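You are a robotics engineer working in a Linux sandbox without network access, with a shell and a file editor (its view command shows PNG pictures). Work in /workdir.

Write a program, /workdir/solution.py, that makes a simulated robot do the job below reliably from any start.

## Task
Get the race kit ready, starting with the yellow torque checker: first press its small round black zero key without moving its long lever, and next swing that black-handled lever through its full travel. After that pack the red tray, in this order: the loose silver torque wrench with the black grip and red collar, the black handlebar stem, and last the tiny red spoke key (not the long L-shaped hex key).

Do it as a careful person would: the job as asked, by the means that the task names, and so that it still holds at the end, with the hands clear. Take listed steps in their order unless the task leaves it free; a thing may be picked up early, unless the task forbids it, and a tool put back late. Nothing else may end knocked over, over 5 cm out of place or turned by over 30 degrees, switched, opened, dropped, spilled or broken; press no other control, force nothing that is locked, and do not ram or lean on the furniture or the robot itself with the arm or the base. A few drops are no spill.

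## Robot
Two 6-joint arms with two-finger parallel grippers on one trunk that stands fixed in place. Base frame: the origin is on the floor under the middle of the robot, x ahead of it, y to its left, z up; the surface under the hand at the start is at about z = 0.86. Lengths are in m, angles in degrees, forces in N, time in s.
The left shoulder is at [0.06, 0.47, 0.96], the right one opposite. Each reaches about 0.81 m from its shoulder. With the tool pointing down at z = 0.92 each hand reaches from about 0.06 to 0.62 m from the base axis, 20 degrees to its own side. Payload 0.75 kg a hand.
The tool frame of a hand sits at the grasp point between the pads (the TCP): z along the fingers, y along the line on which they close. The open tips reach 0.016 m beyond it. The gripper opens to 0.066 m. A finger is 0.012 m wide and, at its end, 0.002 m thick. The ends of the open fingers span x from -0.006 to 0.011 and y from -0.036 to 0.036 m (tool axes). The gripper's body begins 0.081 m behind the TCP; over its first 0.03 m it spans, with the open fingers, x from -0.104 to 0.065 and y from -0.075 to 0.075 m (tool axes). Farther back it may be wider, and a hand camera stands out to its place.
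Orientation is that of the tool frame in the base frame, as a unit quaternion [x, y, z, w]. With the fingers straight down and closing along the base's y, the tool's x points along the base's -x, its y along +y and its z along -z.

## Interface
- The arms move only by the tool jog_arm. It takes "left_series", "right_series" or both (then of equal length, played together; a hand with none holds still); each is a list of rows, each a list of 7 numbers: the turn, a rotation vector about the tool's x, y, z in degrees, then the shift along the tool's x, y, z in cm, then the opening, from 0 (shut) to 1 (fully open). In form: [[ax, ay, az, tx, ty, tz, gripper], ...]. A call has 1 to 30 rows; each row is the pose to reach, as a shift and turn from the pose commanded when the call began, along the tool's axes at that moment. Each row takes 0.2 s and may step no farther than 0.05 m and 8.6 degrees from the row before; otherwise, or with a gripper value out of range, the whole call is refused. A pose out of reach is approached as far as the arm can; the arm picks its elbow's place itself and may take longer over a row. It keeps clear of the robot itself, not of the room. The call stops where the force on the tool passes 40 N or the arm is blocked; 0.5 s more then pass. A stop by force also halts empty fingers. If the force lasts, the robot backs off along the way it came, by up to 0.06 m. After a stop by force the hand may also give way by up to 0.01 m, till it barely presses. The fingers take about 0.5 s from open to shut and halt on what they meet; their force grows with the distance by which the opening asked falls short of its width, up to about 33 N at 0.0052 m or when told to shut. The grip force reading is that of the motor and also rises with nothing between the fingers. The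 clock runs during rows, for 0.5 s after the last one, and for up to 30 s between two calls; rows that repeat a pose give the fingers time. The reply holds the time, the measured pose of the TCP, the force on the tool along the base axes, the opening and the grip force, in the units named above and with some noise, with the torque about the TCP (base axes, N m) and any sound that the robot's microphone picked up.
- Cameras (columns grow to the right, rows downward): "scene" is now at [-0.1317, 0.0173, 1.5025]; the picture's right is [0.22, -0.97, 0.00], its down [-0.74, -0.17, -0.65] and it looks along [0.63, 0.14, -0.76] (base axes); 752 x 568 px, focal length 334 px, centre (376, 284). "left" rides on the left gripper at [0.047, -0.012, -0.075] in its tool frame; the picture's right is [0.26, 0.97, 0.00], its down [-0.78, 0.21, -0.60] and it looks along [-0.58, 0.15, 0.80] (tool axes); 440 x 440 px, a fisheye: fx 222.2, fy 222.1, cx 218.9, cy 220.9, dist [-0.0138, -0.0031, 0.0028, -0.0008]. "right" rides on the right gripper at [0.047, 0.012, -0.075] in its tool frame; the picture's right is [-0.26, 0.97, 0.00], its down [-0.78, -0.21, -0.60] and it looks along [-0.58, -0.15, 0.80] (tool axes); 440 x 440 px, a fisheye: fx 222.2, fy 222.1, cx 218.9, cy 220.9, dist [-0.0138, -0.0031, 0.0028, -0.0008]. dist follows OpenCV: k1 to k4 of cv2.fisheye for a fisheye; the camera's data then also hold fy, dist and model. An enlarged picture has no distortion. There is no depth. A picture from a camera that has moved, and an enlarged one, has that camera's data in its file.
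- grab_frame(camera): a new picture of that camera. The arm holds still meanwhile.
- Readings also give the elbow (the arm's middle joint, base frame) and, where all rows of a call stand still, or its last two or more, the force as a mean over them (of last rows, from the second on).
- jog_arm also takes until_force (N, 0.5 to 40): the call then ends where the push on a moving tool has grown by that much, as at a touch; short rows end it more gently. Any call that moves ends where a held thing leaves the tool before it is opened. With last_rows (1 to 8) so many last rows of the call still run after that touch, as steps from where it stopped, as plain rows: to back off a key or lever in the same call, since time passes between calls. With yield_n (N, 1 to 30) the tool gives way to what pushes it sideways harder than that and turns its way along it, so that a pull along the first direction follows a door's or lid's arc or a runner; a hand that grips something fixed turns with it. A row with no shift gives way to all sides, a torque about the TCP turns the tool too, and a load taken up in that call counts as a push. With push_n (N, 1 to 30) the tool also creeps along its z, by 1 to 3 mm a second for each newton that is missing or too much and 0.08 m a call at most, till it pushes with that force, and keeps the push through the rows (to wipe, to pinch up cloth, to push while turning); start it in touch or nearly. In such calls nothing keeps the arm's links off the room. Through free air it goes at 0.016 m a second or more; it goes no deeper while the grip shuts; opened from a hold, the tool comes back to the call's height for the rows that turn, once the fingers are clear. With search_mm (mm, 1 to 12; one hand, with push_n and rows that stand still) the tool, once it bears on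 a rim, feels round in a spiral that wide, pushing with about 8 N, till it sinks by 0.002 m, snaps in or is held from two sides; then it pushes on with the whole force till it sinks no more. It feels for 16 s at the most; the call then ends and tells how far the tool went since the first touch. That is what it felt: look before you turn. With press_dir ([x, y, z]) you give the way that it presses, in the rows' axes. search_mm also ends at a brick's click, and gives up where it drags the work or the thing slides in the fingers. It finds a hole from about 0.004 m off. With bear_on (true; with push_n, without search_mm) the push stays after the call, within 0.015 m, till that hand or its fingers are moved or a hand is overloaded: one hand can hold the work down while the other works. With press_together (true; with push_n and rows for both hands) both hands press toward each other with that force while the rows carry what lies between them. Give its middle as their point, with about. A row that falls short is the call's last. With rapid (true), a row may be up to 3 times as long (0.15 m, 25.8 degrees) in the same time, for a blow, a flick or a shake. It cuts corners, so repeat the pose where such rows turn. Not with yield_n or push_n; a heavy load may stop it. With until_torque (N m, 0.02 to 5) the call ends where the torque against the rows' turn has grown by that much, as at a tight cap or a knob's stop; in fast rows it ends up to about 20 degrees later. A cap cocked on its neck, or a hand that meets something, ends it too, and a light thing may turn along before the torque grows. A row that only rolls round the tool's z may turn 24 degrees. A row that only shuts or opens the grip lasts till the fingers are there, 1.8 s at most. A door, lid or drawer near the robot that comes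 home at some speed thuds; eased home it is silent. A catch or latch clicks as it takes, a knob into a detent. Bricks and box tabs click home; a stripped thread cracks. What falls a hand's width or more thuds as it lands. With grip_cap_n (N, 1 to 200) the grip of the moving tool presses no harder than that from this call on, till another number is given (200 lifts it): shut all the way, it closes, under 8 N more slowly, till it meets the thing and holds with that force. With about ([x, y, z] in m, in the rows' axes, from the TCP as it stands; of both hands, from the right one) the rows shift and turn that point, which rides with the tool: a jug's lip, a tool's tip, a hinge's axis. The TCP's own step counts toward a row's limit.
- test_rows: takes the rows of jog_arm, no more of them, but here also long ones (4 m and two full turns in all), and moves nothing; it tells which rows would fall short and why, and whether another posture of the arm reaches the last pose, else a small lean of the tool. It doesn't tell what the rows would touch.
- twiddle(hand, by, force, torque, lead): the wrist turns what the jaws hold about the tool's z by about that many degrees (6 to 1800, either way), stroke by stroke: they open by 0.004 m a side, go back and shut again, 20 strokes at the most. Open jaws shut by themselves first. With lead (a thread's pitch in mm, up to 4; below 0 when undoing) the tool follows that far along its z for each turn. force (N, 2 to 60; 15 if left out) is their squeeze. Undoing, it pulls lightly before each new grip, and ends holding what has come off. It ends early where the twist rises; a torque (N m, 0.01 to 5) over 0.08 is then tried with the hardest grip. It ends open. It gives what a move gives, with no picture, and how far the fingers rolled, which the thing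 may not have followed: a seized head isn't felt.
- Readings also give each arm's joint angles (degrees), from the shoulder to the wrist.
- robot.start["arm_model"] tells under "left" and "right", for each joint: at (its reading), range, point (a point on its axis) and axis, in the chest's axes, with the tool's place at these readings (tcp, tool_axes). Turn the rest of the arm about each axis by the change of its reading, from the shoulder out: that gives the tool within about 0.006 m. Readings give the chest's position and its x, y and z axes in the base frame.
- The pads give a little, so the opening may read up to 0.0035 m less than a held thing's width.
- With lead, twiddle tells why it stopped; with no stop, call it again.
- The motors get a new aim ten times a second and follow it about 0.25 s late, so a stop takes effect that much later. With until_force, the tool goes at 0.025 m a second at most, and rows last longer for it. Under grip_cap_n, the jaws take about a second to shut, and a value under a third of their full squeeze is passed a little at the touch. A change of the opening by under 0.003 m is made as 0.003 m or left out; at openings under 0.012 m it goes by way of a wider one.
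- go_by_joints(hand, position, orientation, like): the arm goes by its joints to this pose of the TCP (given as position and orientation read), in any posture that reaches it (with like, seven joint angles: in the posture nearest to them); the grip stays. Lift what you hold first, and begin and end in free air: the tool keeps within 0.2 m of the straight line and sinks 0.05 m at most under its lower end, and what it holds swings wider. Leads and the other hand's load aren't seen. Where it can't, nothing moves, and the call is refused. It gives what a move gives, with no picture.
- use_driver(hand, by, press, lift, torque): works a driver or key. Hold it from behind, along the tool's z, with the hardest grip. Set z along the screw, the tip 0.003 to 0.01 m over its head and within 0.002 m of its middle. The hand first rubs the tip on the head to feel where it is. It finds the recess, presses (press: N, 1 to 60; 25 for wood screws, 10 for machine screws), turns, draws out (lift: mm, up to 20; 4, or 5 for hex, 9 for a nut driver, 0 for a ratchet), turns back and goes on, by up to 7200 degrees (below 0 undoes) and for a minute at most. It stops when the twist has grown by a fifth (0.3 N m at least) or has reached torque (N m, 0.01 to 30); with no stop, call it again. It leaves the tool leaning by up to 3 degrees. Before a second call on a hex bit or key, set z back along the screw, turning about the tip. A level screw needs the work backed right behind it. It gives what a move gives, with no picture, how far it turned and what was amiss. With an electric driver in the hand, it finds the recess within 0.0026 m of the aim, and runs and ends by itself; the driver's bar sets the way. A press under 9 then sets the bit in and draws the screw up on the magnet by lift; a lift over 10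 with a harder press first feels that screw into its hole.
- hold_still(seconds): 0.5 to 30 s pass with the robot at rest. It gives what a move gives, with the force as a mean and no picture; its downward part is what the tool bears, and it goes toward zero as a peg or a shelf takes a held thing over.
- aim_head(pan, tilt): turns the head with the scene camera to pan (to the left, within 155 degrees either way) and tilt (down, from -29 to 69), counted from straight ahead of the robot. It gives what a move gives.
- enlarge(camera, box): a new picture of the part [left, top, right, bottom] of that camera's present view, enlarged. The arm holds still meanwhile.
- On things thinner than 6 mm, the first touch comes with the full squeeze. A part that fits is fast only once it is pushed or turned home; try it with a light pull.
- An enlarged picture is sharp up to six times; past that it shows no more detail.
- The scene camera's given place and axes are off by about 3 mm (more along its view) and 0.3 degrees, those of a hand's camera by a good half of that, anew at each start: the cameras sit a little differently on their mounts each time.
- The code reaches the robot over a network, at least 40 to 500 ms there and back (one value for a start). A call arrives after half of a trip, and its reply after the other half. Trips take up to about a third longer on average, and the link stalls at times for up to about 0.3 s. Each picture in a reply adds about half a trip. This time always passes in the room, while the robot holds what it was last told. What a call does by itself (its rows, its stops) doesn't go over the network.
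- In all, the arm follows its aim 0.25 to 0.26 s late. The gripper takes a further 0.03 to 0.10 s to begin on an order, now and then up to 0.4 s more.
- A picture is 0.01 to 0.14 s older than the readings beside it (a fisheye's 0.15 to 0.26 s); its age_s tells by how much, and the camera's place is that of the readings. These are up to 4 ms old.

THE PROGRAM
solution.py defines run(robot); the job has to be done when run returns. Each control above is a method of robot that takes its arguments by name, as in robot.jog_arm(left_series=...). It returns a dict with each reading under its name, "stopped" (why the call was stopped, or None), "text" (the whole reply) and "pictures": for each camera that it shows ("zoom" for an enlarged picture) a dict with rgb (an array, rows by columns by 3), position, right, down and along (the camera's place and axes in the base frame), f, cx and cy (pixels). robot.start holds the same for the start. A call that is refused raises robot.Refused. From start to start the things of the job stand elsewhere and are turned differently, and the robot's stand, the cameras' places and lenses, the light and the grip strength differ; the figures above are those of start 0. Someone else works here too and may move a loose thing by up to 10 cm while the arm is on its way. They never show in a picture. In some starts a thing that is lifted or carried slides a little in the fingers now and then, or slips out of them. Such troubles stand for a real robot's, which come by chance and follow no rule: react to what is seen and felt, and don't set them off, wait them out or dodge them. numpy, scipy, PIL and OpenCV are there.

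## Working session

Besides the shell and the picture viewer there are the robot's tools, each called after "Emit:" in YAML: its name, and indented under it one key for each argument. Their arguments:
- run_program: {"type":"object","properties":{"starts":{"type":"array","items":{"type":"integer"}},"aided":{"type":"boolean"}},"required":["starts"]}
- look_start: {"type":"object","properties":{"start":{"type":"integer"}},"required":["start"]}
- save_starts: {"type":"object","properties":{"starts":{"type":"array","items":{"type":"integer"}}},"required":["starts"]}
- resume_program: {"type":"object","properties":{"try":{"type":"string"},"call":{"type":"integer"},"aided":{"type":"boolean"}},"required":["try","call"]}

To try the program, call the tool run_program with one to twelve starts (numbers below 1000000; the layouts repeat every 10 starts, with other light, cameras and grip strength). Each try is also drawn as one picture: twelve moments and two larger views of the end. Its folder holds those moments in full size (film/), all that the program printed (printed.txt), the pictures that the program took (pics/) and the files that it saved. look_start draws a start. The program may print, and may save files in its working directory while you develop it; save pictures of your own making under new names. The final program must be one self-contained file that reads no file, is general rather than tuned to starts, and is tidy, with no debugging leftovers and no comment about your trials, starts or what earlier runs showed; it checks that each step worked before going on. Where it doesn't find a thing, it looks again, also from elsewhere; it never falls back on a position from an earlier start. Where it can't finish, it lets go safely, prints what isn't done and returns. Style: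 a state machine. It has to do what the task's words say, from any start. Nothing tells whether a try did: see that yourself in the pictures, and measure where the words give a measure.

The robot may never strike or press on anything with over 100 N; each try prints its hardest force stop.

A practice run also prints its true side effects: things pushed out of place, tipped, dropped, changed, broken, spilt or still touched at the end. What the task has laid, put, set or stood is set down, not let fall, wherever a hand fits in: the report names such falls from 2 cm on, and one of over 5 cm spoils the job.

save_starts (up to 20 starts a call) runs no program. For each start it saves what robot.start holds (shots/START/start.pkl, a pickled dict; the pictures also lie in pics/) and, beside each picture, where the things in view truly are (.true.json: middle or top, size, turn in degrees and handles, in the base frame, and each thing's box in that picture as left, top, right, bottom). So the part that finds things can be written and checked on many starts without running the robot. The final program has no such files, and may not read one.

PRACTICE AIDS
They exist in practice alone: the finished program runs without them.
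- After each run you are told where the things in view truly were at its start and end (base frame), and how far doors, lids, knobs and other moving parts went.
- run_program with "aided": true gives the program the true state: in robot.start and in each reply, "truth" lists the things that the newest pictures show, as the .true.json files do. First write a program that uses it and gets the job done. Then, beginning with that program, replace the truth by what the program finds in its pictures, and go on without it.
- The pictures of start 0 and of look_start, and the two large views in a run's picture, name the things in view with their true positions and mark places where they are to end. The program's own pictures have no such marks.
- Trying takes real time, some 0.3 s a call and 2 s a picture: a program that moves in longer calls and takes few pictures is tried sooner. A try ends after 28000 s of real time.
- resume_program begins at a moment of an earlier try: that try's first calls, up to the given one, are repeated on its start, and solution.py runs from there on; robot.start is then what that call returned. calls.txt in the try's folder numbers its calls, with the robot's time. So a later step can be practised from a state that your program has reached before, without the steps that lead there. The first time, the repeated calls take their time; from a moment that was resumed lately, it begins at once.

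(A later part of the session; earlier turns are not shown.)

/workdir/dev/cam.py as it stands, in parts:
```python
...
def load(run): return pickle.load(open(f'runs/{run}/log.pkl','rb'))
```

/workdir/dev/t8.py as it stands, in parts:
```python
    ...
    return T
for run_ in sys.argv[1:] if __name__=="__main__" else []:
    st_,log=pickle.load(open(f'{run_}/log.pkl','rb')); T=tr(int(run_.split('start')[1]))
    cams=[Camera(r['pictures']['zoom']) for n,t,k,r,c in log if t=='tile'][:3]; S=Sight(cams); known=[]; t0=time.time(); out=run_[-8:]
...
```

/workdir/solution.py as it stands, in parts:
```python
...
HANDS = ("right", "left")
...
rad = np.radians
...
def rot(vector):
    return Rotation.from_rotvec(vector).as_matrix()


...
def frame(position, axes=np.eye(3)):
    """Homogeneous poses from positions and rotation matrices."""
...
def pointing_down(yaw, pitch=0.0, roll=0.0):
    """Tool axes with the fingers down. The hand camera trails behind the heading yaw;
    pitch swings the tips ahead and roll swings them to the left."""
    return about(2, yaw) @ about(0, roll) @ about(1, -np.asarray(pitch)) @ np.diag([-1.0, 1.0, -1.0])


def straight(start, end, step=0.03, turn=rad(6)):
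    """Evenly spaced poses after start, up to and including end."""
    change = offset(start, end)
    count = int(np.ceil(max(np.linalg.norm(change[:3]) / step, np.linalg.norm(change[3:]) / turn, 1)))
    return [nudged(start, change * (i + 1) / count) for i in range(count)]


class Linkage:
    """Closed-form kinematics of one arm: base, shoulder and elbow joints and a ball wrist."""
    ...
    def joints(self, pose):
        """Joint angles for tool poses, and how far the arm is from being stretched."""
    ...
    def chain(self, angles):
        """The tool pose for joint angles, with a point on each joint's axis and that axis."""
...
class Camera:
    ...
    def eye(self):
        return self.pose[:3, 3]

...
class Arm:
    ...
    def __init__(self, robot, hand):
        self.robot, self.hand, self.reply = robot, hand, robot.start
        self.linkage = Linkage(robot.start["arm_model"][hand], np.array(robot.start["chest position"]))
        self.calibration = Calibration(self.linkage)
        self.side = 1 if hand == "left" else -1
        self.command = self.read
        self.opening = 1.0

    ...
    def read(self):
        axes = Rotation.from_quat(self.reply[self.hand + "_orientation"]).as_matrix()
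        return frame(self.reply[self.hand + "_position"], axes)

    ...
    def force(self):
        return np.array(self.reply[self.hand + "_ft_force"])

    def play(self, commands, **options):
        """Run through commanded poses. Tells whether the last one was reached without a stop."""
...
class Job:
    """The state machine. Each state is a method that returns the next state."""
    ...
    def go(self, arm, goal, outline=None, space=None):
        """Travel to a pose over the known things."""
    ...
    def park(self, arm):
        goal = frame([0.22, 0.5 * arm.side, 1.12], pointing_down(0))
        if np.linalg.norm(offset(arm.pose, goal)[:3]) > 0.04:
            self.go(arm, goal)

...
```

```bash
cd /workdir; cut -c1-230 runs/005_start4/log.txt; grep -v "survey" runs/005_start2/log.txt | cut -c1-230 | tail -38
```

```text
#3 t6 survey/park/go/travel r n16 pos [ 224.1 -502.  1130.5] lag [ 4.1 -2.  -1.5] [ 0.8  0.1 -0.1] F [ 7.6 -0.2  6.3] gap 65.9 spare 199   
#4 t8 survey/park/go/travel l n5 pos [ 221.8  500.4 1131.9] lag [1.8 0.4 0.3] [-0.1  0.3 -0.1] F [ 8.3 -0.5  9.3] gap 65.9 spare 199   
#7   find torque checker [545.7 -39.8 860. ] yaw 0.0 tilt 0.0 q0.76 v1.00  
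#7   find red tray [366.1 202.1 860. ] yaw 0.0 tilt 0.0 q0.98 v1.00  truth err [6.1 2.1 0. ] yaw 0.0 tilt 0
#7   find torque wrench [ 307.4 -243.6  860. ] yaw 90.1 tilt 0.0 q0.81 v1.00  truth err [ 7.4 -2.6 -3.5] yaw 90.0 tilt 0
#7   find stem [547.   58.9 860. ] yaw 0.4 tilt 0.0 q0.88 v1.00  truth err [10.8 -0.1  0. ] yaw 0.0 tilt 0
#7   find spoke key [ 409. -101.  860.] yaw 0.0 tilt 0.0 q0.99 v1.00  truth err [ 9. -1. -1.] yaw 0.0 tilt 2
#8 t14 survey/calibrate/go/travel r n8 pos [ 269.3 -334.2 1075.1] lag [-0.7 -4.2  3.1] [ 0.8 -0.4  0.2] F [ 0.8 -0.4  6.2] gap 65.9 spare 213   
#10   look matched shift [ 8.4 -2.   3.2] [-1.4 -1.1  3.2]
#11 t21 survey/calibrate/go/travel r n19 pos [ 299.6 -281.3 1046.9] lag [-0.5 -1.3  4.9] [ 0.7 -0.5 -0.3] F [1.1 1.7 6.8] gap 65.9 spare 212   
#13   look matched shift [-1.   0.2  0.6] [0.3 0.4 0. ]
#14 t27 survey/calibrate/go/travel r n12 pos [ 328.9 -102.2 1063.5] lag [-1.2 -2.1  1.5] [0.2 0.2 0.1] F [ -7.1 -12.8  -6. ] gap 65.9 spare 105   
#16   look matched shift [-0.1  0.9 -0.3] [-0.  -0.1  0. ]
#17 t34 survey/calibrate/park/go/travel r n17 pos [ 223.8 -502.9 1131.6] lag [ 3.8 -2.9 -0.2] [1.  0.1 0.2] F [7.4 0.5 5.4] gap 65.9 spare 204   
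#18 t37 survey/calibrate/go/travel l n8 pos [ 267.5  330.9 1073.3] lag [-2.5  0.9  1.3] [-0.  -0.4 -0.1] F [-1.   1.6  3.5] gap 65.9 spare 213   
#20   look matched shift [ 7.9  7.4 -1.7] [ 1.3  0.3 -1.9]
#21 t44 survey/calibrate/go/travel l n20 pos [ 298.6  280.2 1043.5] lag [-1.6  0.2  1.4] [ 0.6 -0.4 -0.1] F [-3.7  1.8  1.1] gap 65.9 spare 208   
#23   look matched shift [ 2.1  5.6 -1.5] [ 0.8 -0.4  0.4]
#24 t50 survey/calibrate/go/travel l n12 pos [ 330.1  102.  1058.4] lag [-0.1  2.1 -3.7] [ 0.8  0.  -0.3] F [-8.3 14.4 -9.2] gap 65.9 spare 99   
#26   look matched shift [-0.6 -2.8  3.9] [-0.5 -0.4  0. ]
#27 t57 survey/calibrate/park/go/travel l n17 pos [ 224.4  499.3 1131.6] lag [ 3.8 -0.8 -0.4] [ 0.3 -0.3 -0.2] F [ 9.1 -0.2  7.7] gap 65.9 spare 202   
#28 t59 press_zero/grip r n4 pos [ 222.1 -502.6 1131.4] lag [ 2.1 -2.6 -0.5] [0.9 0.2 0.1] F [ 5.8 -2.9  8. ] gap 0.0 spare 205   
#29 t64 press_zero/go/travel r n21 pos [ 488.7  -80.8 1020.1] lag [-0.2 -1.4  1.2] [ 0.3  0.1 -0.1] F [-19.6 -17.4  -9.1] gap 0.0 spare 26   
#31   look matched shift [0.9 0.5 1.2] [-0. -0.  0.]
#31   fit torque checker [543.8 -40.  860. ] yaw 0.0 tilt 0.0 q0.85 v0.73 moved [-1.9 -0.1  0. ] [0. 0. 0.] 
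#32 t68 press_zero/move/follow r n4 pos [487.7 -79.1 973.9] lag [ 0.7 -0.7 -6.6] [-0.3  0.8  0.1] F [13.4 11.8  5.2] gap 0.0 spare 40   
#33 t69 press_zero/move/follow r n1 pos [487.4 -79.1 958.9] lag [  1.2  -0.1 -12.7] [-1.1  1.5  0.3] F [18.1 16.2  3.8] gap 0.0 spare 46   
#34 t70 press_zero/move/follow r n1 pos [486.7 -79.6 951. ] lag [  1.1  -0.1 -16.6] [-1.3  1.9  0.3] F [19.3 18.7  2.5] gap 0.0 spare 51   
#35 t71 press_zero/move/follow r n1 pos [487.  -79.3 950.3] lag [  1.1   0.2 -13.3] [-1.   1.6  0.2] F [18.6 16.   4.1] gap 0.0 spare 54   {'key': 0.0007}
#36 t72 press_zero/move/follow r n1 pos [486.9 -79.3 948.8] lag [  1.1   0.4 -10.8] [-0.5  1.   0.1] F [16.8 15.5  5.1] gap 0.0 spare 56   {'key': 0.002}
#37 t74 press_zero/move/follow r n1 pos [486.5 -79.7 949.1] lag [ 0.6  0.3 -6.5] [0.  0.4 0. ] F [-2.3 -1.7 -3.1] gap 0.0 spare 56   {'key': 0.0017}
#38 t75 press_zero/move/follow r n1 pos [485.3 -80.6 951. ] lag [-1.  -0.7 -0.6] [ 0.1  0.2 -0.1] F [-12.6 -11.   -3.5] gap 0.0 spare 55   {'key': 0.0001}
#39 t76 press_zero/move/follow r n1 pos [485.3 -80.6 950.7] lag [-2.7 -1.8  3.1] [ 0.2  0.1 -0.2] F [-14.6 -13.5  -1.2] gap 0.0 spare 55   {'key': 0.0003}
#40 t77 press_zero/move/follow r n1 pos [487.7 -78.4 949.1] lag [-1.9 -0.6  5.5] [ 0.3 -0.1  0.3] F [-16.7 -14.   -1.1] gap 0.0 spare 53   {'key': 0.0019}
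#41 t78 press_zero/move/follow r n1 pos [488.2 -77.9 949.2] lag [-0.6  1.1  9.6] [ 0.5 -0.3  0.4] F [0.6 0.7 7.1] gap 0.0 spare 52   {'key': 0.0019}
#42 t79 press_zero/move/follow r n1 pos [488.5 -77.9 946.7] lag [ 0.9  2.8 11.1] [ 0.9 -0.7  0.4] F [ 6.9  6.8 11.2] gap 0.0 spare 54  click {'key': 0.004}
#43 t80 press_zero/move/follow r n1 pos [488.5 -77.8 946.7] lag [ 0.9  2.8 14.1] [ 0.9 -0.7  0.3] F [ 8.7  7.5 14.4] gap 0.0 spare 54   {'key': 0.004}
#44 t82 press_zero/settle/move/follow r n6 pos [484.5 -83.4 983.1] lag [-1.4 -0.8 -9.7] [-0.5  0.8  0. ] F [-9.7 -7.5 -6.3] gap 0.0 spare 39   
#45 t84 press_zero/settle/move/follow r n3 pos [ 488.1  -79.6 1012. ] lag [-0.3 -0.9 -4.7] [-0.3  0.8  0. ] F [-12.9 -12.7  -8.2] gap 0.0 spare 30   
#46 t87 swing_lever/go/travel r n13 pos [ 514.7 -305.  1001.1] lag [ 0.1  1.7 -9.9] [0.3 1.5 0.3] F [15.9  2.7  1.8] gap 0.0 spare 186   
#47 t90 swing_lever/grip r n4 pos [ 514.9 -306.1 1000.9] lag [  0.3   0.6 -10.1] [0.2 1.5 0.2] F [ 7.3  2.  -3.8] gap 65.5 spare 186   
#49   look matched shift [1.5 0.1 1.5] [ 0.2 -0.1  0.1]
#50 t93 swing_lever/move/follow r n3 pos [ 527.6 -295.4  991.3] lag [-0.  -2.   5.6] [0.7 0.1 0.3] F [ 2.2 -0.6  6.2] gap 65.5 spare 188   
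#51 t95 swing_lever/move/follow r n4 pos [ 535.3 -281.4  951.6] lag [-3.7 -1.7  0.6] [ 0.7  0.3 -0.1] F [-8.2 -2.6  2.2] gap 65.5 spare 188   
#52 t96 swing_lever/move/follow r n2 pos [ 546.6 -274.8  943.9] lag [-2.8 -1.6 -0.5] [0.4 0.5 0.1] F [-12.2  -3.1   0.5] gap 65.5 spare 178   
#53 t98 swing_lever/grip r n4 pos [ 546.2 -274.   942.8] lag [-3.2 -0.8 -1.6] [0.3 0.8 0.4] F [-14.5  -3.8  -0.4] gap 22.6 spare 177   
#54 t100 swing_lever/follow r n3 pos [ 531.7 -273.6  942.9] lag [ 2.9 -0.5 -3.7] [0.1 0.1 1. ] F [15.4  3.3  0.8] gap 22.6 spare 199   {'lever': 3.5}
#55 t101 swing_lever/follow r n3 pos [ 512.8 -272.2  942.6] lag [ 4.5 -0.3 -6.1] [0.1 0.5 0.3] F [22.7  5.8 -3. ] gap 22.6 spare 216   {'lever': 8.1}
#56 t103 swing_lever/follow r n3 pos [ 494.  -268.7  942.8] lag [ 5.9 -0.3 -8.3] [ 0.3  1.1 -0.2] F [26.1  8.6 -4.2] gap 22.6 spare 233   {'lever': 12.9}
#57 t104 swing_lever/follow r n3 pos [ 474.9 -263.7  943.4] lag [ 6.6 -0.3 -9.9] [ 0.5  1.2 -0.9] F [34.9 14.1 -7.7] gap 22.6 spare 249   {'lever': 17.6}
#58 t106 swing_lever/follow r n3 pos [ 468.7 -262.   943.3] lag [ 19.7  -5.1 -11.4] [0.6 0.8 2. ] F [8.  2.9 0. ] gap 22.6 spare 255 STOP stopped in row 3 (right hand): the force on the tool passed its limit at 40 N (the readings 
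#59 t107 swing_lever/follow r n3 pos [ 460.6 -259.2  943.6] lag [10.9 -4.9 -1.3] [-0.6 -0.4  0. ] F [28.9  4.8 -0.6] gap 23.0 spare 258   {'lever': 21.3}
#60 t109 swing_lever/follow r n3 pos [ 444.3 -252.6  943.7] lag [13.3 -6.9 -2.6] [-0.2 -0.4 -1. ] F [37.3  8.7 -1.2] gap 23.0 spare 267   {'lever': 25.5}
#61 t110 swing_lever/follow r n3 pos [ 445.6 -254.1  944. ] lag [ 21.6 -12.6  -3.5] [ 0.  -0.7 -0.8] F [15.   3.  -1.7] gap 23.0 spare 267 STOP stopped in row 3 (right hand): the force on the tool passed its limit at 40 N (the rea
#62   fit lever [545.7 -39.8 860. ] yaw -25.0 tilt 0.0 q0.83 v0.87 moved [0. 0. 0.] [0. 0. 0.] 
#63 t114 swing_lever/follow r n13 pos [ 542.  -275.7  943.1] lag [-3.7 -0.8 -1.9] [ 0.1  0.3 -0.5] F [-13.6  -3.8  -1. ] gap 23.0 spare 184   {'lever': 0.9}
#64 t116 swing_lever/grip r n4 pos [ 542.2 -274.   944.5] lag [-3.4  0.9 -0.5] [ 0.4  0.1 -0. ] F [-8.3 -3.8 -0.5] gap 65.9 spare 183   {'lever': 0.1}
#65 t118 swing_lever/settle/move/follow r n6 pos [ 518.7 -303.3  989.9] lag [ 0.9  4.2 -9.6] [0.2 1.1 0.3] F [14.5  4.1 -2.4] gap 65.9 spare 190   {'lever': 0.1}
#66 t123 finish/park/go/travel r n19 pos [ 218.6 -500.1 1128.3] lag [-1.4 -0.1 -3.6] [1.2 0.7 0.5] F [ 2.5 -0.4 -5.9] gap 65.9 spare 210   {'lever': 0.1}
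cpu 8
#34 t61 press_zero/move/follow r n1 pos [526.2 -78.  954.1] lag [  0.4   0.4 -21.1] [-1.6  1.6  0.1] F [27.8 23.9  4.8] gap 0.0 spare 16   
#35 t62 press_zero/move/follow r n1 pos [525.8 -76.9 951.2] lag [ -0.2   1.9 -20. ] [-1.5  1.6  0.1] F [27.5 24.4  4.2] gap 0.0 spare 16   
#36 t63 press_zero/move/follow r n1 pos [525.7 -77.3 948.8] lag [ -1.    3.1 -18.4] [-1.1  1.5  0.2] F [26.8 25.5  6. ] gap 0.0 spare 18   {'key': 0.0006}
#37 t64 press_zero/move/follow r n1 pos [525.7 -77.4 948.4] lag [ -1.7   4.1 -14.8] [-0.7  1.3  0.3] F [23.2 21.8  5.1] gap 0.0 spare 19   {'key': 0.001}
#38 t65 press_zero/move/follow r n1 pos [525.7 -79.  949.1] lag [ -2.5   3.5 -10.2] [-0.4  1.2  0.3] F [-14.9 -11.   -7.4] gap 0.0 spare 19   {'key': 0.0002}
#39 t66 press_zero/move/follow r n1 pos [527.5 -80.7 950.2] lag [-1.4  1.2 -5.1] [-0.3  1.   0.1] F [-15.5 -13.7  -4.5] gap 0.0 spare 18   
#40 t66 press_zero/move/follow r n1 pos [528.4 -79.6 950.4] lag [ 0.5  0.  -0.8] [-0.1  0.4  0.1] F [11.   9.4  6.5] gap 0.0 spare 19   
#41 t67 press_zero/move/follow r n1 pos [526.6 -77.8 950. ] lag [0.7 0.7 2.8] [ 0.1 -0.2  0. ] F [-2.1 -3.3  1.4] gap 0.0 spare 18   
#42 t68 press_zero/move/follow r n1 pos [525.7 -78.3 948.4] lag [-0.1  0.8  5.2] [ 0.2 -0.3 -0. ] F [-14.6 -12.9  -1.7] gap 0.0 spare 18   {'key': 0.0011}
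#43 t69 press_zero/move/follow r n1 pos [526.3 -77.7 947. ] lag [-0.2  1.5  7.9] [ 0.3 -0.5 -0.1] F [-11.7 -10.7   1.9] gap 0.0 spare 18  click {'key': 0.0025}
#44 t69 press_zero/move/follow r n1 pos [526.6 -77.5 946. ] lag [0.1 1.7 9.9] [ 0.4 -0.3 -0.1] F [-2.7 -0.1  6.5] gap 0.0 spare 18   {'key': 0.0034}
#45 t71 press_zero/settle/move/follow r n6 pos [523.3 -81.6 995.9] lag [-2.9 -1.6 -1.2] [-0.3  0.2  0.2] F [-14.7 -14.2  -5.8] gap 0.0 spare 3   
#46 t72 press_zero/settle/move/follow r n1 pos [522.  -80.9 994.6] lag [ -5.   -2.4 -13.6] [-0.9  1.2  0.1] F [15.5 12.8  4.4] gap 0.0 spare 3   
#47 t73 press_zero/settle/move/follow r n2 pos [ 521.4  -81.8 1016.7] lag [-5.6 -2.  -3.8] [-0.2  0.9  0.1] F [6.7 6.7 4.6] gap 0.0 spare 1   
#48 t74 press_zero/settle/move/follow r n1 pos [524.3 -81.6 994.4] lag [ -2.9  -1.3 -16.3] [-0.8  1.3 -0. ] F [ 4.   3.9 -2.2] gap 0.0 spare 3   
#49 t78 swing_lever/go/travel r n13 pos [ 554.1 -304.   998.3] lag [  1.9   1.4 -12.8] [0.2 1.7 0.3] F [19.   4.2  1.2] gap 0.0 spare 145   
#50 t79 swing_lever/grip r n4 pos [ 553.6 -304.7  998.2] lag [  1.5   0.7 -12.9] [0.1 1.7 0.3] F [ 9.1  3.  -3. ] gap 65.9 spare 145   
#52   look matched shift [ 0.3 -0.2 -0.1] [ 0. -0.  0.]
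#53 t82 swing_lever/move/follow r n3 pos [ 564.8 -294.3  995.7] lag [ 0.8 -1.6  7.1] [ 0.5 -0.1  0.1] F [ 3.6 -0.3  6.9] gap 65.9 spare 146   
#54 t83 swing_lever/move/follow r n4 pos [ 572.  -280.5  949.6] lag [-4.  -1.5  0.1] [0.5 0.6 0.1] F [-13.9  -4.1  -0.6] gap 65.9 spare 145   
#55 t84 swing_lever/move/follow r n2 pos [ 583.4 -272.8  944.6] lag [-3.9 -0.5 -0.4] [0.6 0.9 0.3] F [-15.6  -4.9  -0.9] gap 65.9 spare 135   
#56 t86 swing_lever/grip r n4 pos [ 584.2 -272.7  943.7] lag [-3.1 -0.3 -1.2] [0.6 0.7 0.2] F [-9.1 -3.8  4.7] gap 23.8 spare 135   
#57 t87 swing_lever/follow r n3 pos [ 571.1 -272.2  944.2] lag [ 4.3  0.6 -1.9] [ 0.  -0.3  0.5] F [17.1  1.6  3.9] gap 23.8 spare 154   {'lever': 3.2}
#58 t88 swing_lever/follow r n3 pos [ 550.9 -270.5  943.7] lag [ 4.5  1.6 -3.3] [ 0.8  0.3 -0.1] F [21.7  6.1  1.2] gap 23.8 spare 173   {'lever': 8.2}
#59 t90 swing_lever/follow r n3 pos [ 532.2 -267.4  943.8] lag [ 6.1  2.1 -4.6] [ 1.1  0.4 -0.4] F [29.1  9.2  0.3] gap 23.8 spare 192   {'lever': 12.8}
#60 t91 swing_lever/follow r n3 pos [ 513.  -262.3  944. ] lag [ 6.8  2.7 -5.6] [ 1.   0.1 -0.5] F [34.7 13.2 -2. ] gap 23.8 spare 209   {'lever': 17.7}
#61 t92 swing_lever/follow r n3 pos [ 506.8 -260.7  944.3] lag [20.  -2.3 -6.5] [ 0.5 -0.1  2.5] F [ 4.8 -0.1 -6.9] gap 23.8 spare 214 STOP stopped in row 3 (right hand): the force on the tool passed its limit at 40 N (the reading
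#62 t93 swing_lever/follow r n3 pos [ 498.4 -258.1  944.5] lag [10.8 -4.5 -0.5] [-0.5 -0.9  0.2] F [32.5  8.4 -3.4] gap 23.8 spare 220   {'lever': 21.3}
#63 t94 swing_lever/follow r n3 pos [ 487.1 -253.9  945. ] lag [18.1 -8.6 -0.4] [-0.1 -1.2 -0.2] F [ 9.7  1.7 -7.6] gap 23.8 spare 226 STOP stopped in row 3 (right hand): the force on the tool passed its limit at 40 N (the reading
#64 t96 swing_lever/follow r n3 pos [ 487.6 -254.5  945.2] lag [ 7.6 -4.6  0.2] [-0.  -0.7 -0.4] F [28.3  5.7 -4.4] gap 23.8 spare 227   {'lever': 24.0}
#65   fit lever [583.4 -38.8 860. ] yaw -23.9 tilt 0.0 q0.84 v0.87 moved [0. 0. 0.] [0. 0. 0.] 
#66 t99 swing_lever/follow r n12 pos [ 573.1 -274.8  944.7] lag [-2.6 -5.6 -0. ] [ 0.4  0.3 -1.2] F [-14.4  -4.7   0. ] gap 24.1 spare 145   {'lever': 2.6}
#67 t100 swing_lever/follow r n2 pos [ 582.5 -274.9  944.8] lag [-3.5 -6.7 -0.2] [ 0.   0.3 -0.9] F [-17.9  -9.1   0.3] gap 23.8 spare 137   {'lever': 0.3}
#68 t102 swing_lever/grip r n4 pos [ 581.1 -267.2  945.7] lag [-4.9  1.   0.6] [ 0.7  0.3 -0.4] F [-13.   -2.9   0.3] gap 65.5 spare 136   {'lever': 0.1}
#69 t103 swing_lever/settle/move/follow r n6 pos [ 555.8 -302.9  986.1] lag [ -1.3   3.7 -12.4] [0.7 1.4 0.1] F [18.   5.2 -1.3] gap 65.5 spare 150   {'lever': 0.1}
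#70 t104 swing_lever/settle/move/follow r n2 pos [ 552.1 -306.4  998.9] lag [ -1.3   2.8 -12.5] [ 0.5  1.6 -0. ] F [16.5  3.5 -1.2] gap 65.5 spare 151   {'lever': 0.1}
#71 t109 finish/park/go/travel r n19 pos [ 220.3 -498.  1132.7] lag [0.2 2.2 0.5] [ 1.1 -0.2  0.2] F [ 8.2 -0.1  7.6] gap 65.5 spare 201   {'lever': 0.1}
cpu 8
```

```bash
cd /workdir; cat > dev/jl.py <<'E'
import sys; sys.path.insert(0,'/workdir')
from solution import *
def replay(run_):
    st,log=pickle.load(open(f'{run_}/log.pkl','rb')); out=[]
    L={h:Linkage(st['arm_model'][h],np.array(st['chest position'])) for h in HANDS}
    rd=lambda r,h: frame(r[h+'_position'],Rotation.from_quat(r[h+'_orientation']).as_matrix())
    cmd={h:rd(st,h) for h in HANDS}; prev=dict(cmd)
    for i,(n,t,k,r,_) in enumerate(log):
        for h in HANDS:
            if n=='jog_arm' and h+'_series' in k:
                rows=np.array(k[h+'_series']); P=cmd[h]@frame(rows[:,3:6]/100,rot(rad(rows[:,:3])))
                before=P[-2] if len(P)>1 else cmd[h]; cmd[h]=P[-1]; stop=bool(r['stopped'])
                R=rd(r,h)
                if stop: cmd[h]=R
                q,pts,ax=L[h].joints(R)[0],*L[h].chain(L[h].joints(R)[0])[1:]
                F,M=np.array(r[h+'_ft_force']),np.array(r[h+'_moment'])
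                tau=(np.cross(R[:3,3]-pts,F)*ax).sum(1)+ax@M
                lag=L[h].joints(cmd[h])[0]-q; dq=q-L[h].joints(prev[h])[0]
                # relative joints
                rel=lambda v: np.r_[v[0],v[1],v[2]-v[1],v[3:]]
                out.append(dict(i=i+1,h=h,q=q,lag=rel(lag),dq=rel(dq),tau=tau,stop=stop,F=F,R=R,last=rel(L[h].joints(cmd[h])[0]-L[h].joints(before)[0])))
                prev[h]=R
    return out
if __name__=='__main__':
    np.set_printoptions(precision=2,floatmode='fixed',sign=' ')
    for o in replay(sys.argv[1]):
        if o['h']=='right': print('%3d'%o['i'],'dq',np.degrees(o['dq']).round(1),'lag',np.degrees(o['lag']),'tau',o['tau'],'S' if o['stop'] else '')
E
python3 dev/jl.py runs/005_start4 | sed 's/  */ /g'
```

```text
 3 dq [-71.80 -51.40 62.50 0.70 -11.40 -71.50] lag [ 1.32 -0.88 0.20 -0.80 0.40 0.97] tau [ 0.12 -0.19 -3.04 0.15 -1.90 0.09] 
 8 dq [ 48.00 10.90 3.40 -4.50 -18.20 67.40] lag [ 1.08 1.08 -0.27 -0.50 0.06 1.26] tau [-0.17 -1.08 -1.60 -0.17 0.25 -0.04] 
 11 dq [ -3.20 7.80 -0.30 14.10 -9.80 -110.60] lag [ 0.35 0.84 0.07 -0.29 -0.10 0.07] tau [ 0.22 -1.44 -2.15 0.31 -0.07 0.03] 
 14 dq [ 24.30 24.30 -30.30 -16.00 -1.40 85.70] lag [ 0.16 0.53 -0.41 -0.31 -0.04 0.31] tau [-0.69 1.35 4.90 -0.01 3.22 -0.04] 
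 17 dq [-70.20 -44.30 28.50 8.00 29.40 -40.50] lag [ 2.00 -0.94 0.45 -1.05 0.16 1.87] tau [ 0.19 -0.11 -2.76 0.31 -1.85 0.08] 
 28 dq [ 0.10 -0.30 0.20 -0.10 0.10 0.20] lag [ 1.87 -0.67 0.24 -0.91 0.01 1.65] tau [-0.20 0.17 -2.59 -0.16 -0.86 -0.08] 
 29 dq [ 55.40 72.10 -63.70 -1.60 -23.90 15.30] lag [ 0.18 0.43 -0.55 -0.25 0.24 0.03] tau [ 0.33 3.29 6.63 0.17 5.14 -0.03] 
 32 dq [ 0.30 0.10 8.60 -0.20 -7.50 0.00] lag [ 0.22 -0.79 0.25 -0.36 -0.28 0.31] tau [-0.25 -2.37 -4.86 0.02 -3.30 0.01] 
 33 dq [ 0.00 0.00 2.90 -0.10 -3.00 0.00] lag [ 0.22 -1.94 1.28 -0.38 -1.15 0.58] tau [-0.28 -1.84 -5.96 -0.18 -4.46 -0.00] 
 34 dq [-0.00 -0.60 2.60 0.10 -2.60 0.30] lag [ 0.25 -2.33 1.27 -0.51 -1.17 0.61] tau [ 0.36 -1.27 -6.28 0.13 -4.85 -0.03] 
 35 dq [ 0.10 -0.60 1.20 -0.20 -1.50 0.20] lag [ 0.22 -1.99 1.24 -0.49 -1.08 0.47] tau [-0.54 -2.19 -6.42 -0.06 -4.48 0.03] 
 36 dq [ 0.00 -0.30 0.80 -0.00 -0.90 -0.00] lag [ 0.17 -1.36 0.49 -0.41 -0.18 0.32] tau [-0.04 -2.73 -6.42 0.12 -4.17 0.03] 
 37 dq [-0.00 -0.10 0.20 0.00 -0.10 -0.00] lag [ 0.13 -0.55 -0.25 -0.33 0.51 0.18] tau [ 0.18 1.36 1.27 -0.07 0.26 -0.04] 
 38 dq [ 0.00 0.00 -0.50 -0.00 1.00 0.10] lag [ 0.06 0.27 -0.58 -0.22 0.29 -0.04] tau [ 0.27 1.76 4.52 0.04 2.98 0.01] 
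 39 dq [-0.00 0.10 -0.10 0.10 0.10 -0.00] lag [ 0.00 0.95 -1.10 -0.16 0.27 -0.23] tau [ 0.05 1.26 5.19 -0.05 4.24 -0.03] 
 40 dq [-0.00 0.80 -1.20 0.10 0.30 -0.70] lag [-0.02 0.81 -0.42 -0.21 -0.11 0.26] tau [ 0.60 0.69 4.96 0.11 4.02 0.01] 
 41 dq [-0.00 0.10 -0.10 0.00 -0.10 0.40] lag [-0.04 0.66 0.58 -0.26 -0.66 0.39] tau [ 0.11 -3.61 -2.20 0.07 -0.06 -0.03] 
 42 dq [-0.00 -0.10 0.70 0.00 -0.90 0.10] lag [-0.04 0.61 0.86 -0.32 -0.33 0.44] tau [ 0.19 -6.67 -6.17 0.04 -2.52 -0.04] 
 43 dq [ 0.00 0.00 -0.00 -0.00 0.00 0.10] lag [-0.05 0.71 1.27 -0.30 -0.83 0.32] tau [-0.18 -7.96 -7.11 -0.05 -2.46 -0.06] 
 44 dq [-0.10 0.00 -7.50 -0.10 10.00 -0.00] lag [ 0.03 -0.28 -1.23 -0.19 0.65 0.03] tau [ 0.61 2.91 4.03 0.11 2.24 -0.01] 
 45 dq [-0.00 -0.10 -5.10 0.20 3.00 -0.40] lag [ 0.15 -0.41 -0.04 -0.32 -0.33 0.15] tau [-0.35 3.42 5.34 -0.20 3.53 0.02] 
 46 dq [ -31.70 -30.20 56.10 33.90 -38.50 -108.20] lag [ 0.08 -1.33 0.11 -0.78 -0.51 0.48] tau [-1.20 0.17 -4.38 0.39 -2.44 -0.04] 
 47 dq [-0.10 -0.00 0.10 -0.10 -0.10 -0.00] lag [ 0.19 -1.29 0.04 -0.71 -0.44 0.49] tau [-0.53 1.79 -0.76 -0.08 -1.36 -0.01] 
 50 dq [ 1.50 2.00 0.50 1.90 -5.50 -2.30] lag [ 0.67 0.37 0.44 -1.00 -1.30 0.85] tau [-0.42 -2.59 -2.56 0.26 -0.44 -0.05] 
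 51 dq [ 1.90 5.40 0.10 1.60 -4.30 -0.80] lag [ 0.39 0.63 -0.95 -1.53 -0.20 1.16] tau [ 0.61 -0.65 2.02 -0.30 1.59 -0.09] 
 52 dq [ 0.50 2.90 -2.80 -0.40 -0.10 0.10] lag [ 0.35 0.30 -0.54 -0.95 -0.48 0.78] tau [ 1.01 0.16 3.66 -0.42 2.17 -0.04] 
 53 dq [ 0.00 0.20 -0.20 -0.10 0.30 -0.00] lag [ 0.30 0.10 -0.36 -0.84 -0.83 0.80] tau [ 0.87 0.21 4.23 -0.51 2.07 -0.04] 
 54 dq [ 2.00 -3.40 5.60 -2.10 -6.20 6.00] lag [ 0.54 -0.94 0.56 -1.91 -0.50 2.86] tau [-1.08 -0.40 -4.69 0.24 -2.07 -0.16] 
 55 dq [ 2.40 -3.20 4.30 -6.20 -3.20 11.50] lag [ 0.51 -1.42 0.81 -1.70 -0.27 2.03] tau [-1.86 1.04 -5.97 0.16 -3.37 -0.05] 
 56 dq [ 3.10 -3.00 4.20 -9.40 -3.50 14.50] lag [ 0.66 -1.93 1.11 -2.23 -0.31 2.02] tau [-1.41 1.98 -6.40 0.22 -3.21 0.08] 
 57 dq [ 4.00 -2.80 3.80 -16.60 -2.70 22.50] lag [ 0.66 -2.20 1.02 -1.88 0.28 0.96] tau [-1.56 3.50 -8.20 0.08 -4.09 0.23] 
 58 dq [ 1.40 -0.90 1.40 -6.50 -0.90 8.00] lag [ 0.00 0.00 0.00 0.00 0.00 0.00] tau [-0.43 0.48 -2.02 -0.16 -0.63 -0.09] S
 59 dq [ 3.20 -0.70 0.70 -16.60 1.80 21.30] lag [ 1.45 -1.31 1.28 -0.84 0.34 2.34] tau [-3.69 -0.44 -8.60 -1.01 -3.68 -0.19] 
 60 dq [ 3.30 -1.60 2.00 -8.80 1.40 14.00] lag [ 1.86 -1.54 1.11 0.55 0.83 0.24] tau [ -4.60 -0.26 -11.05 -1.29 -4.13 0.08] 
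 61 dq [-0.20 0.00 -0.10 -0.60 0.00 0.30] lag [ 0.00 0.00 0.00 0.00 0.00 0.00] tau [-2.27 1.05 -3.28 -0.49 -0.77 0.03] S
 63 dq [-19.20 14.60 -20.20 67.80 12.10 -98.10] lag [-0.08 0.46 -1.06 -0.27 0.52 -0.19] tau [ 0.57 0.22 3.96 -0.58 1.60 -0.10] 
 64 dq [ 0.00 0.00 -0.20 0.70 0.20 -0.90] lag [-0.08 0.42 -0.86 -1.01 0.27 0.68] tau [-0.15 0.36 2.76 -0.48 1.24 -0.06] 
 65 dq [-3.30 -8.30 1.70 -4.50 8.00 3.10] lag [-0.36 -1.42 0.22 -0.58 0.03 0.28] tau [-0.78 1.23 -3.37 0.47 -2.61 0.06] 
 66 dq [-24.30 -43.10 5.20 -32.40 67.10 93.60] lag [ 1.42 -0.16 -0.67 -1.04 -0.17 1.61] tau [ 0.04 0.99 1.05 0.14 -0.87 -0.05] 
```

```bash
cd /workdir; cat > dev/e3.py <<'E'
def _run(robot):
    job=Job(robot)
    for a in job.arms: job.park(a)
    np.set_printoptions(precision=2,floatmode='fixed',sign=' ')
    E=np.eye(6); E[1,2]=1
    rel=lambda v: np.r_[v[0],v[1],v[2]-v[1],v[3:]]
    out=[]
    for a in job.arms:
        for r,az,pi in((.3,40,0),(.48,50,10),(.57,55,10),(.61,55,12)):
            az=-a.side*rad(az); g=frame([.06+r*np.cos(az),.47*a.side+r*np.sin(az),1.02],pointing_down(az,rad(pi)))
            job.go(a,g); q0=a.linkage.joints(a.command)[0]; res=[]; mid=[]
            def to(d):
                a.play(straight(a.command,a.linkage.chain(q0+rad(d))[0],.02)); return np.degrees(rel(a.linkage.joints(a.read)[0]-q0))
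            for j in(0,1,2,3,4):
                to(4*E[j]); hi=to(0*E[j]); to(-4*E[j]); lo=to(0*E[j]); res.append((hi-lo)[j]/2); mid.append((hi+lo)[j]/2)
            out.append('%s r%.2f spare %.0f d %s mid %s'%(a.hand[0],r,a.linkage.joints(g)[1]*1e3,np.array(res),np.array(mid)))
            if r==.57 and a.hand=='right':
                for j in(1,2):
                    to(4*E[j]); out.append('  j%d '%j+str(np.array([to(d*E[j])[j] for d in(0,.5,1,1.5,2,2.5,3,3.5,3,2.5,2,1.5,1,.5,0)])))
        job.park(a)
    open('res.txt','w').write('\n'.join(out)+'\n')
E
cat src/*.py dev/devtools.py dev/e3.py > solution.py
```

```text
(no output)
```

Emit:
run_program:
  starts: [4,17,23]
  aided: true

```text
start 4: the program ran to its end; ended at 273 s after 204 calls; force stops 0; side effects: none; picture: runs/006_start4/film.png
truly, at the start (base frame, m): torque checker zero key middle [0.48, -0.078, 0.925], slid to -0.0 (shut 0.0, open 0.004); torque checker lever middle [0.535, -0.168, 0.945], turned to 0.0 degrees (shut 0.0, open 30.0); torque wrench middle [0.3, -0.241, 0.876], turned 90.0 degrees; race tray top [0.36, 0.2, 0.864], turned 0.0 degrees; stem middle [0.535, 0.059, 0.88], turned 0.0 degrees; spoke key middle [0.4, -0.1, 0.867], turned 0.0 degrees; microfibre cloth middle [0.308, -0.043, 0.861], its own corners [[0.235, 0.036, 0.861], [0.231, -0.111, 0.863], [0.378, -0.119, 0.861], [0.382, 0.028, 0.863]], 100% lying open; brake pad middle [0.55, 0.46, 0.862], turned -90.0 degrees; red race tray middle [0.36, 0.2, 0.885], turned 0.0 degrees; hex key middle [0.571, 0.315, 0.869], turned -80.0 degrees; brake pad middle [0.6, 0.51, 0.862], turned -60.0 degrees
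truly, at the end (base frame, m): torque checker zero key middle [0.48, -0.078, 0.925], slid to -0.0 (shut 0.0, open 0.004); torque checker lever middle [0.535, -0.168, 0.945], turned to 0.0 degrees (shut 0.0, open 30.0); torque wrench middle [0.3, -0.241, 0.876], turned 90.0 degrees; race tray top [0.36, 0.2, 0.864], turned 0.0 degrees; stem middle [0.535, 0.059, 0.88], turned 0.0 degrees; spoke key middle [0.4, -0.1, 0.867], turned 0.0 degrees; clamped wheel middle [0.5, -0.76, 1.27], turned to 0.0 degrees (shut 0.0, open 360.0); red race tray middle [0.36, 0.2, 0.885], turned 0.0 degrees; brake pad middle [0.55, 0.46, 0.862], turned -90.0 degrees; hex key middle [0.571, 0.315, 0.869], turned -80.0 degrees
truly, parts that move: torque checker zero key slides from 0 (shut) to 4 (open) mm: -0 at the start, -0 to -0 on the way, -0 at the end; torque checker lever turns from 0 (shut) to 30 (open) degrees: 0 at the start, 0 to 0 on the way, 0 at the end; clamped wheel turns from 0 (shut) to 360 (open) degrees: 0 at the start, 0 to 0 on the way, 0 at the end; chains drawer slides from 0 (shut) to 470 (open) mm: 0 at the start, 0 to 0 on the way, 0 at the end; cassettes drawer slides from 0 (shut) to 470 (open) mm: 0 at the start, 0 to 0 on the way, 0 at the end

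start 17: the program ran to its end; ended at 234 s after 204 calls; force stops 0; side effects: none; picture: runs/006_start17/film.png
truly, at the start (base frame, m): torque checker zero key middle [0.48, -0.078, 0.925], slid to -0.0 (shut 0.0, open 0.004); torque checker lever middle [0.535, -0.168, 0.945], turned to 0.0 degrees (shut 0.0, open 30.0); torque wrench middle [0.39, -0.259, 0.875], turned -176.0 degrees; race tray top [0.36, 0.2, 0.864], turned 0.0 degrees; stem middle [0.535, 0.059, 0.88], turned 0.0 degrees; spoke key middle [0.412, -0.194, 0.866], turned 28.0 degrees; microfibre cloth middle [0.308, -0.043, 0.861], its own corners [[0.235, 0.036, 0.861], [0.231, -0.111, 0.863], [0.378, -0.119, 0.861], [0.382, 0.028, 0.863]], 100% lying open; brake pad middle [0.55, 0.46, 0.862], turned -90.0 degrees; red race tray middle [0.36, 0.2, 0.885], turned 0.0 degrees; hex key middle [0.571, 0.315, 0.869], turned -80.0 degrees; brake pad middle [0.6, 0.51, 0.862], turned -60.0 degrees
truly, at the end (base frame, m): torque checker zero key middle [0.48, -0.078, 0.925], slid to -0.0 (shut 0.0, open 0.004); torque checker lever middle [0.535, -0.168, 0.945], turned to 0.0 degrees (shut 0.0, open 30.0); torque wrench middle [0.39, -0.259, 0.875], turned -176.0 degrees; race tray top [0.36, 0.2, 0.864], turned 0.0 degrees; stem middle [0.535, 0.059, 0.88], turned 0.0 degrees; spoke key middle [0.412, -0.194, 0.866], turned 28.0 degrees; clamped wheel middle [0.5, -0.76, 1.27], turned to 0.0 degrees (shut 0.0, open 360.0); red race tray middle [0.36, 0.2, 0.885], turned 0.0 degrees; brake pad middle [0.55, 0.46, 0.862], turned -90.0 degrees; hex key middle [0.571, 0.315, 0.869], turned -80.0 degrees
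truly, parts that move: torque checker zero key slides from 0 (shut) to 4 (open) mm: -0 at the start, -0 to -0 on the way, -0 at the end; torque checker lever turns from 0 (shut) to 30 (open) degrees: 0 at the start, 0 to 0 on the way, 0 at the end; clamped wheel turns from 0 (shut) to 360 (open) degrees: 0 at the start, 0 to 0 on the way, 0 at the end; chains drawer slides from 0 (shut) to 470 (open) mm: 0 at the start, 0 to 0 on the way, 0 at the end; cassettes drawer slides from 0 (shut) to 470 (open) mm: 0 at the start, 0 to 0 on the way, 0 at the end

start 23: the program ran to its end; ended at 219 s after 204 calls; force stops 0; side effects: none; picture: runs/006_start23/film.png
truly, at the start (base frame, m): torque checker zero key middle [0.48, -0.078, 0.925], slid to -0.0 (shut 0.0, open 0.004); torque checker lever middle [0.535, -0.168, 0.945], turned to 0.0 degrees (shut 0.0, open 30.0); torque wrench middle [0.284, -0.177, 0.876], turned 108.0 degrees; race tray top [0.36, 0.2, 0.864], turned 0.0 degrees; stem middle [0.535, 0.059, 0.88], turned 0.0 degrees; spoke key middle [0.472, -0.147, 0.866], turned -94.0 degrees; microfibre cloth middle [0.308, -0.043, 0.861], its own corners [[0.235, 0.036, 0.861], [0.231, -0.111, 0.864], [0.378, -0.119, 0.861], [0.382, 0.028, 0.863]], 100% lying open; brake pad middle [0.55, 0.46, 0.862], turned -90.0 degrees; red race tray middle [0.36, 0.2, 0.885], turned 0.0 degrees; hex key middle [0.571, 0.315, 0.869], turned -80.0 degrees; brake pad middle [0.6, 0.51, 0.862], turned -60.0 degrees
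truly, at the end (base frame, m): torque checker zero key middle [0.48, -0.078, 0.925], slid to -0.0 (shut 0.0, open 0.004); torque checker lever middle [0.535, -0.168, 0.945], turned to 0.0 degrees (shut 0.0, open 30.0); torque wrench middle [0.284, -0.177, 0.876], turned 108.0 degrees; race tray top [0.36, 0.2, 0.864], turned 0.0 degrees; stem middle [0.535, 0.059, 0.88], turned 0.0 degrees; spoke key middle [0.472, -0.147, 0.866], turned -94.0 degrees; clamped wheel middle [0.5, -0.76, 1.27], turned to 0.0 degrees (shut 0.0, open 360.0); red race tray middle [0.36, 0.2, 0.885], turned 0.0 degrees; brake pad middle [0.55, 0.46, 0.862], turned -90.0 degrees; hex key middle [0.571, 0.315, 0.869], turned -80.0 degrees
truly, parts that move: torque checker zero key slides from 0 (shut) to 4 (open) mm: -0 at the start, -0 to -0 on the way, -0 at the end; torque checker lever turns from 0 (shut) to 30 (open) degrees: 0 at the start, 0 to 0 on the way, 0 at the end; clamped wheel turns from 0 (shut) to 360 (open) degrees: 0 at the start, 0 to 0 on the way, 0 at the end; chains drawer slides from 0 (shut) to 470 (open) mm: 0 at the start, 0 to 0 on the way, 0 at the end; cassettes drawer slides from 0 (shut) to 470 (open) mm: 0 at the start, 0 to 0 on the way, 0 at the end
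```

```bash
cd /workdir; cat runs/006_*/res.txt
```

```text
r r0.30 spare 209 d [ 0.34  0.72  0.56  0.36  0.31] mid [-0.19 -0.01  0.40  0.32 -0.22]
r r0.48 spare 92 d [ 0.27  1.01  0.41  0.40  0.55] mid [ 0.00  0.54 -0.24  0.09  0.33]
r r0.57 spare 12 d [ 0.30  2.26  0.28  0.02  1.18] mid [ 0.16  1.31 -0.17 -0.02  0.31]
  j1 [ 1.81  1.65  1.74  2.19  2.27  2.48  2.63  2.87  3.18  3.15  3.05  3.10  3.29  2.97  2.97]
  j2 [ 0.44  1.35  0.62  1.37  1.32  2.00  2.83  3.13  3.50  2.50  1.71  1.34  0.61 -0.37 -1.33]
r r0.61 spare -17 d [ 0.07  1.65  0.68  0.35  1.33] mid [ 0.14  2.60 -4.86  0.08  1.52]
l r0.30 spare 209 d [ 0.20  1.04  0.64  0.40  0.24] mid [-0.36  0.51  0.23  0.52  0.13]
l r0.48 spare 92 d [ 0.17  1.19  0.17  0.44  0.34] mid [-0.20  0.93  0.03  0.56  0.32]
l r0.57 spare 12 d [ 0.23  0.97  0.96  0.35 -0.90] mid [ 0.00  1.60 -0.73  0.87  0.93]
l r0.61 spare -17 d [ 0.28  2.25  0.49  0.32 -0.44] mid [-0.18  0.72 -2.51  0.64  1.08]
r r0.30 spare 209 d [ 0.24  0.81  0.65  0.40  0.47] mid [-0.26  0.14 -0.28  0.13 -0.08]
r r0.48 spare 92 d [ 0.41  1.07  0.36  0.25  0.53] mid [ 0.18  0.62 -0.34  0.04  0.20]
r r0.57 spare 12 d [ 0.30  1.01 -0.63  0.37 -0.32] mid [ 0.02  2.04 -0.70  0.01  0.99]
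  j1 [ 2.81  2.49  2.34  2.49  2.48  2.69  4.01  4.10  4.35  4.65  3.96  3.82  3.08  2.93  2.27]
  j2 [-0.78 -0.10  0.90  0.36  0.59  1.77  2.04  1.82  2.66  1.67  1.69  0.93  0.30 -1.55 -1.60]
r r0.61 spare -17 d [ 0.07  1.91  0.99  0.31  0.38] mid [ 0.13  3.28 -0.58 -0.29  0.91]
l r0.30 spare 209 d [ 0.34  0.92  0.29  0.36  0.31] mid [-0.24  0.34  0.15  0.47  0.26]
l r0.48 spare 92 d [ 0.19  1.09 -0.11  0.21  0.22] mid [-0.14  1.22 -0.42  0.62  0.38]
l r0.57 spare 12 d [ 0.18  1.68  0.70  0.22  0.70] mid [-0.18  1.79  0.12  0.63  1.03]
l r0.61 spare -17 d [ 0.10  1.10 -0.08  0.28  1.43] mid [-0.10  1.82 -0.36  0.58  0.89]
r r0.30 spare 209 d [ 0.17  0.83  0.54  0.22  0.39] mid [-0.51 -0.19  0.05  0.09  0.08]
r r0.48 spare 92 d [ 0.27  1.11  0.35  0.30  0.32] mid [-0.07  0.18 -0.13  0.20  0.21]
r r0.57 spare 12 d [ 0.26  1.29 -0.17  0.31  0.37] mid [ 0.00  1.32 -0.63  0.18  0.56]
  j1 [ 2.48  2.30  2.24  2.03  2.22  2.58  2.74  3.22  3.84  3.76  3.72  3.62  3.65  2.80  2.32]
  j2 [-0.73 -0.24  1.14  2.41  1.74  2.12  3.25  3.29  3.28  3.03  2.28  1.58  1.26  1.15  0.21]
r r0.61 spare -17 d [ 0.03  1.31  0.43  0.25  0.68] mid [-0.00  1.34 -1.45 -0.01  2.10]
l r0.30 spare 209 d [ 0.13  1.01  0.25  0.26  0.36] mid [-0.31  0.43 -0.10  0.40  0.00]
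l r0.48 spare 92 d [ 0.04  0.95  0.68  0.42  0.54] mid [-0.07  0.92  0.05  0.76  0.01]
l r0.57 spare 12 d [ 0.29  1.76  0.53  0.16  0.33] mid [-0.18  1.90 -1.22  0.68  0.37]
l r0.61 spare -17 d [ 0.14  1.09  0.44  0.44  0.73] mid [-0.17  1.95 -1.32  0.55  0.43]
```

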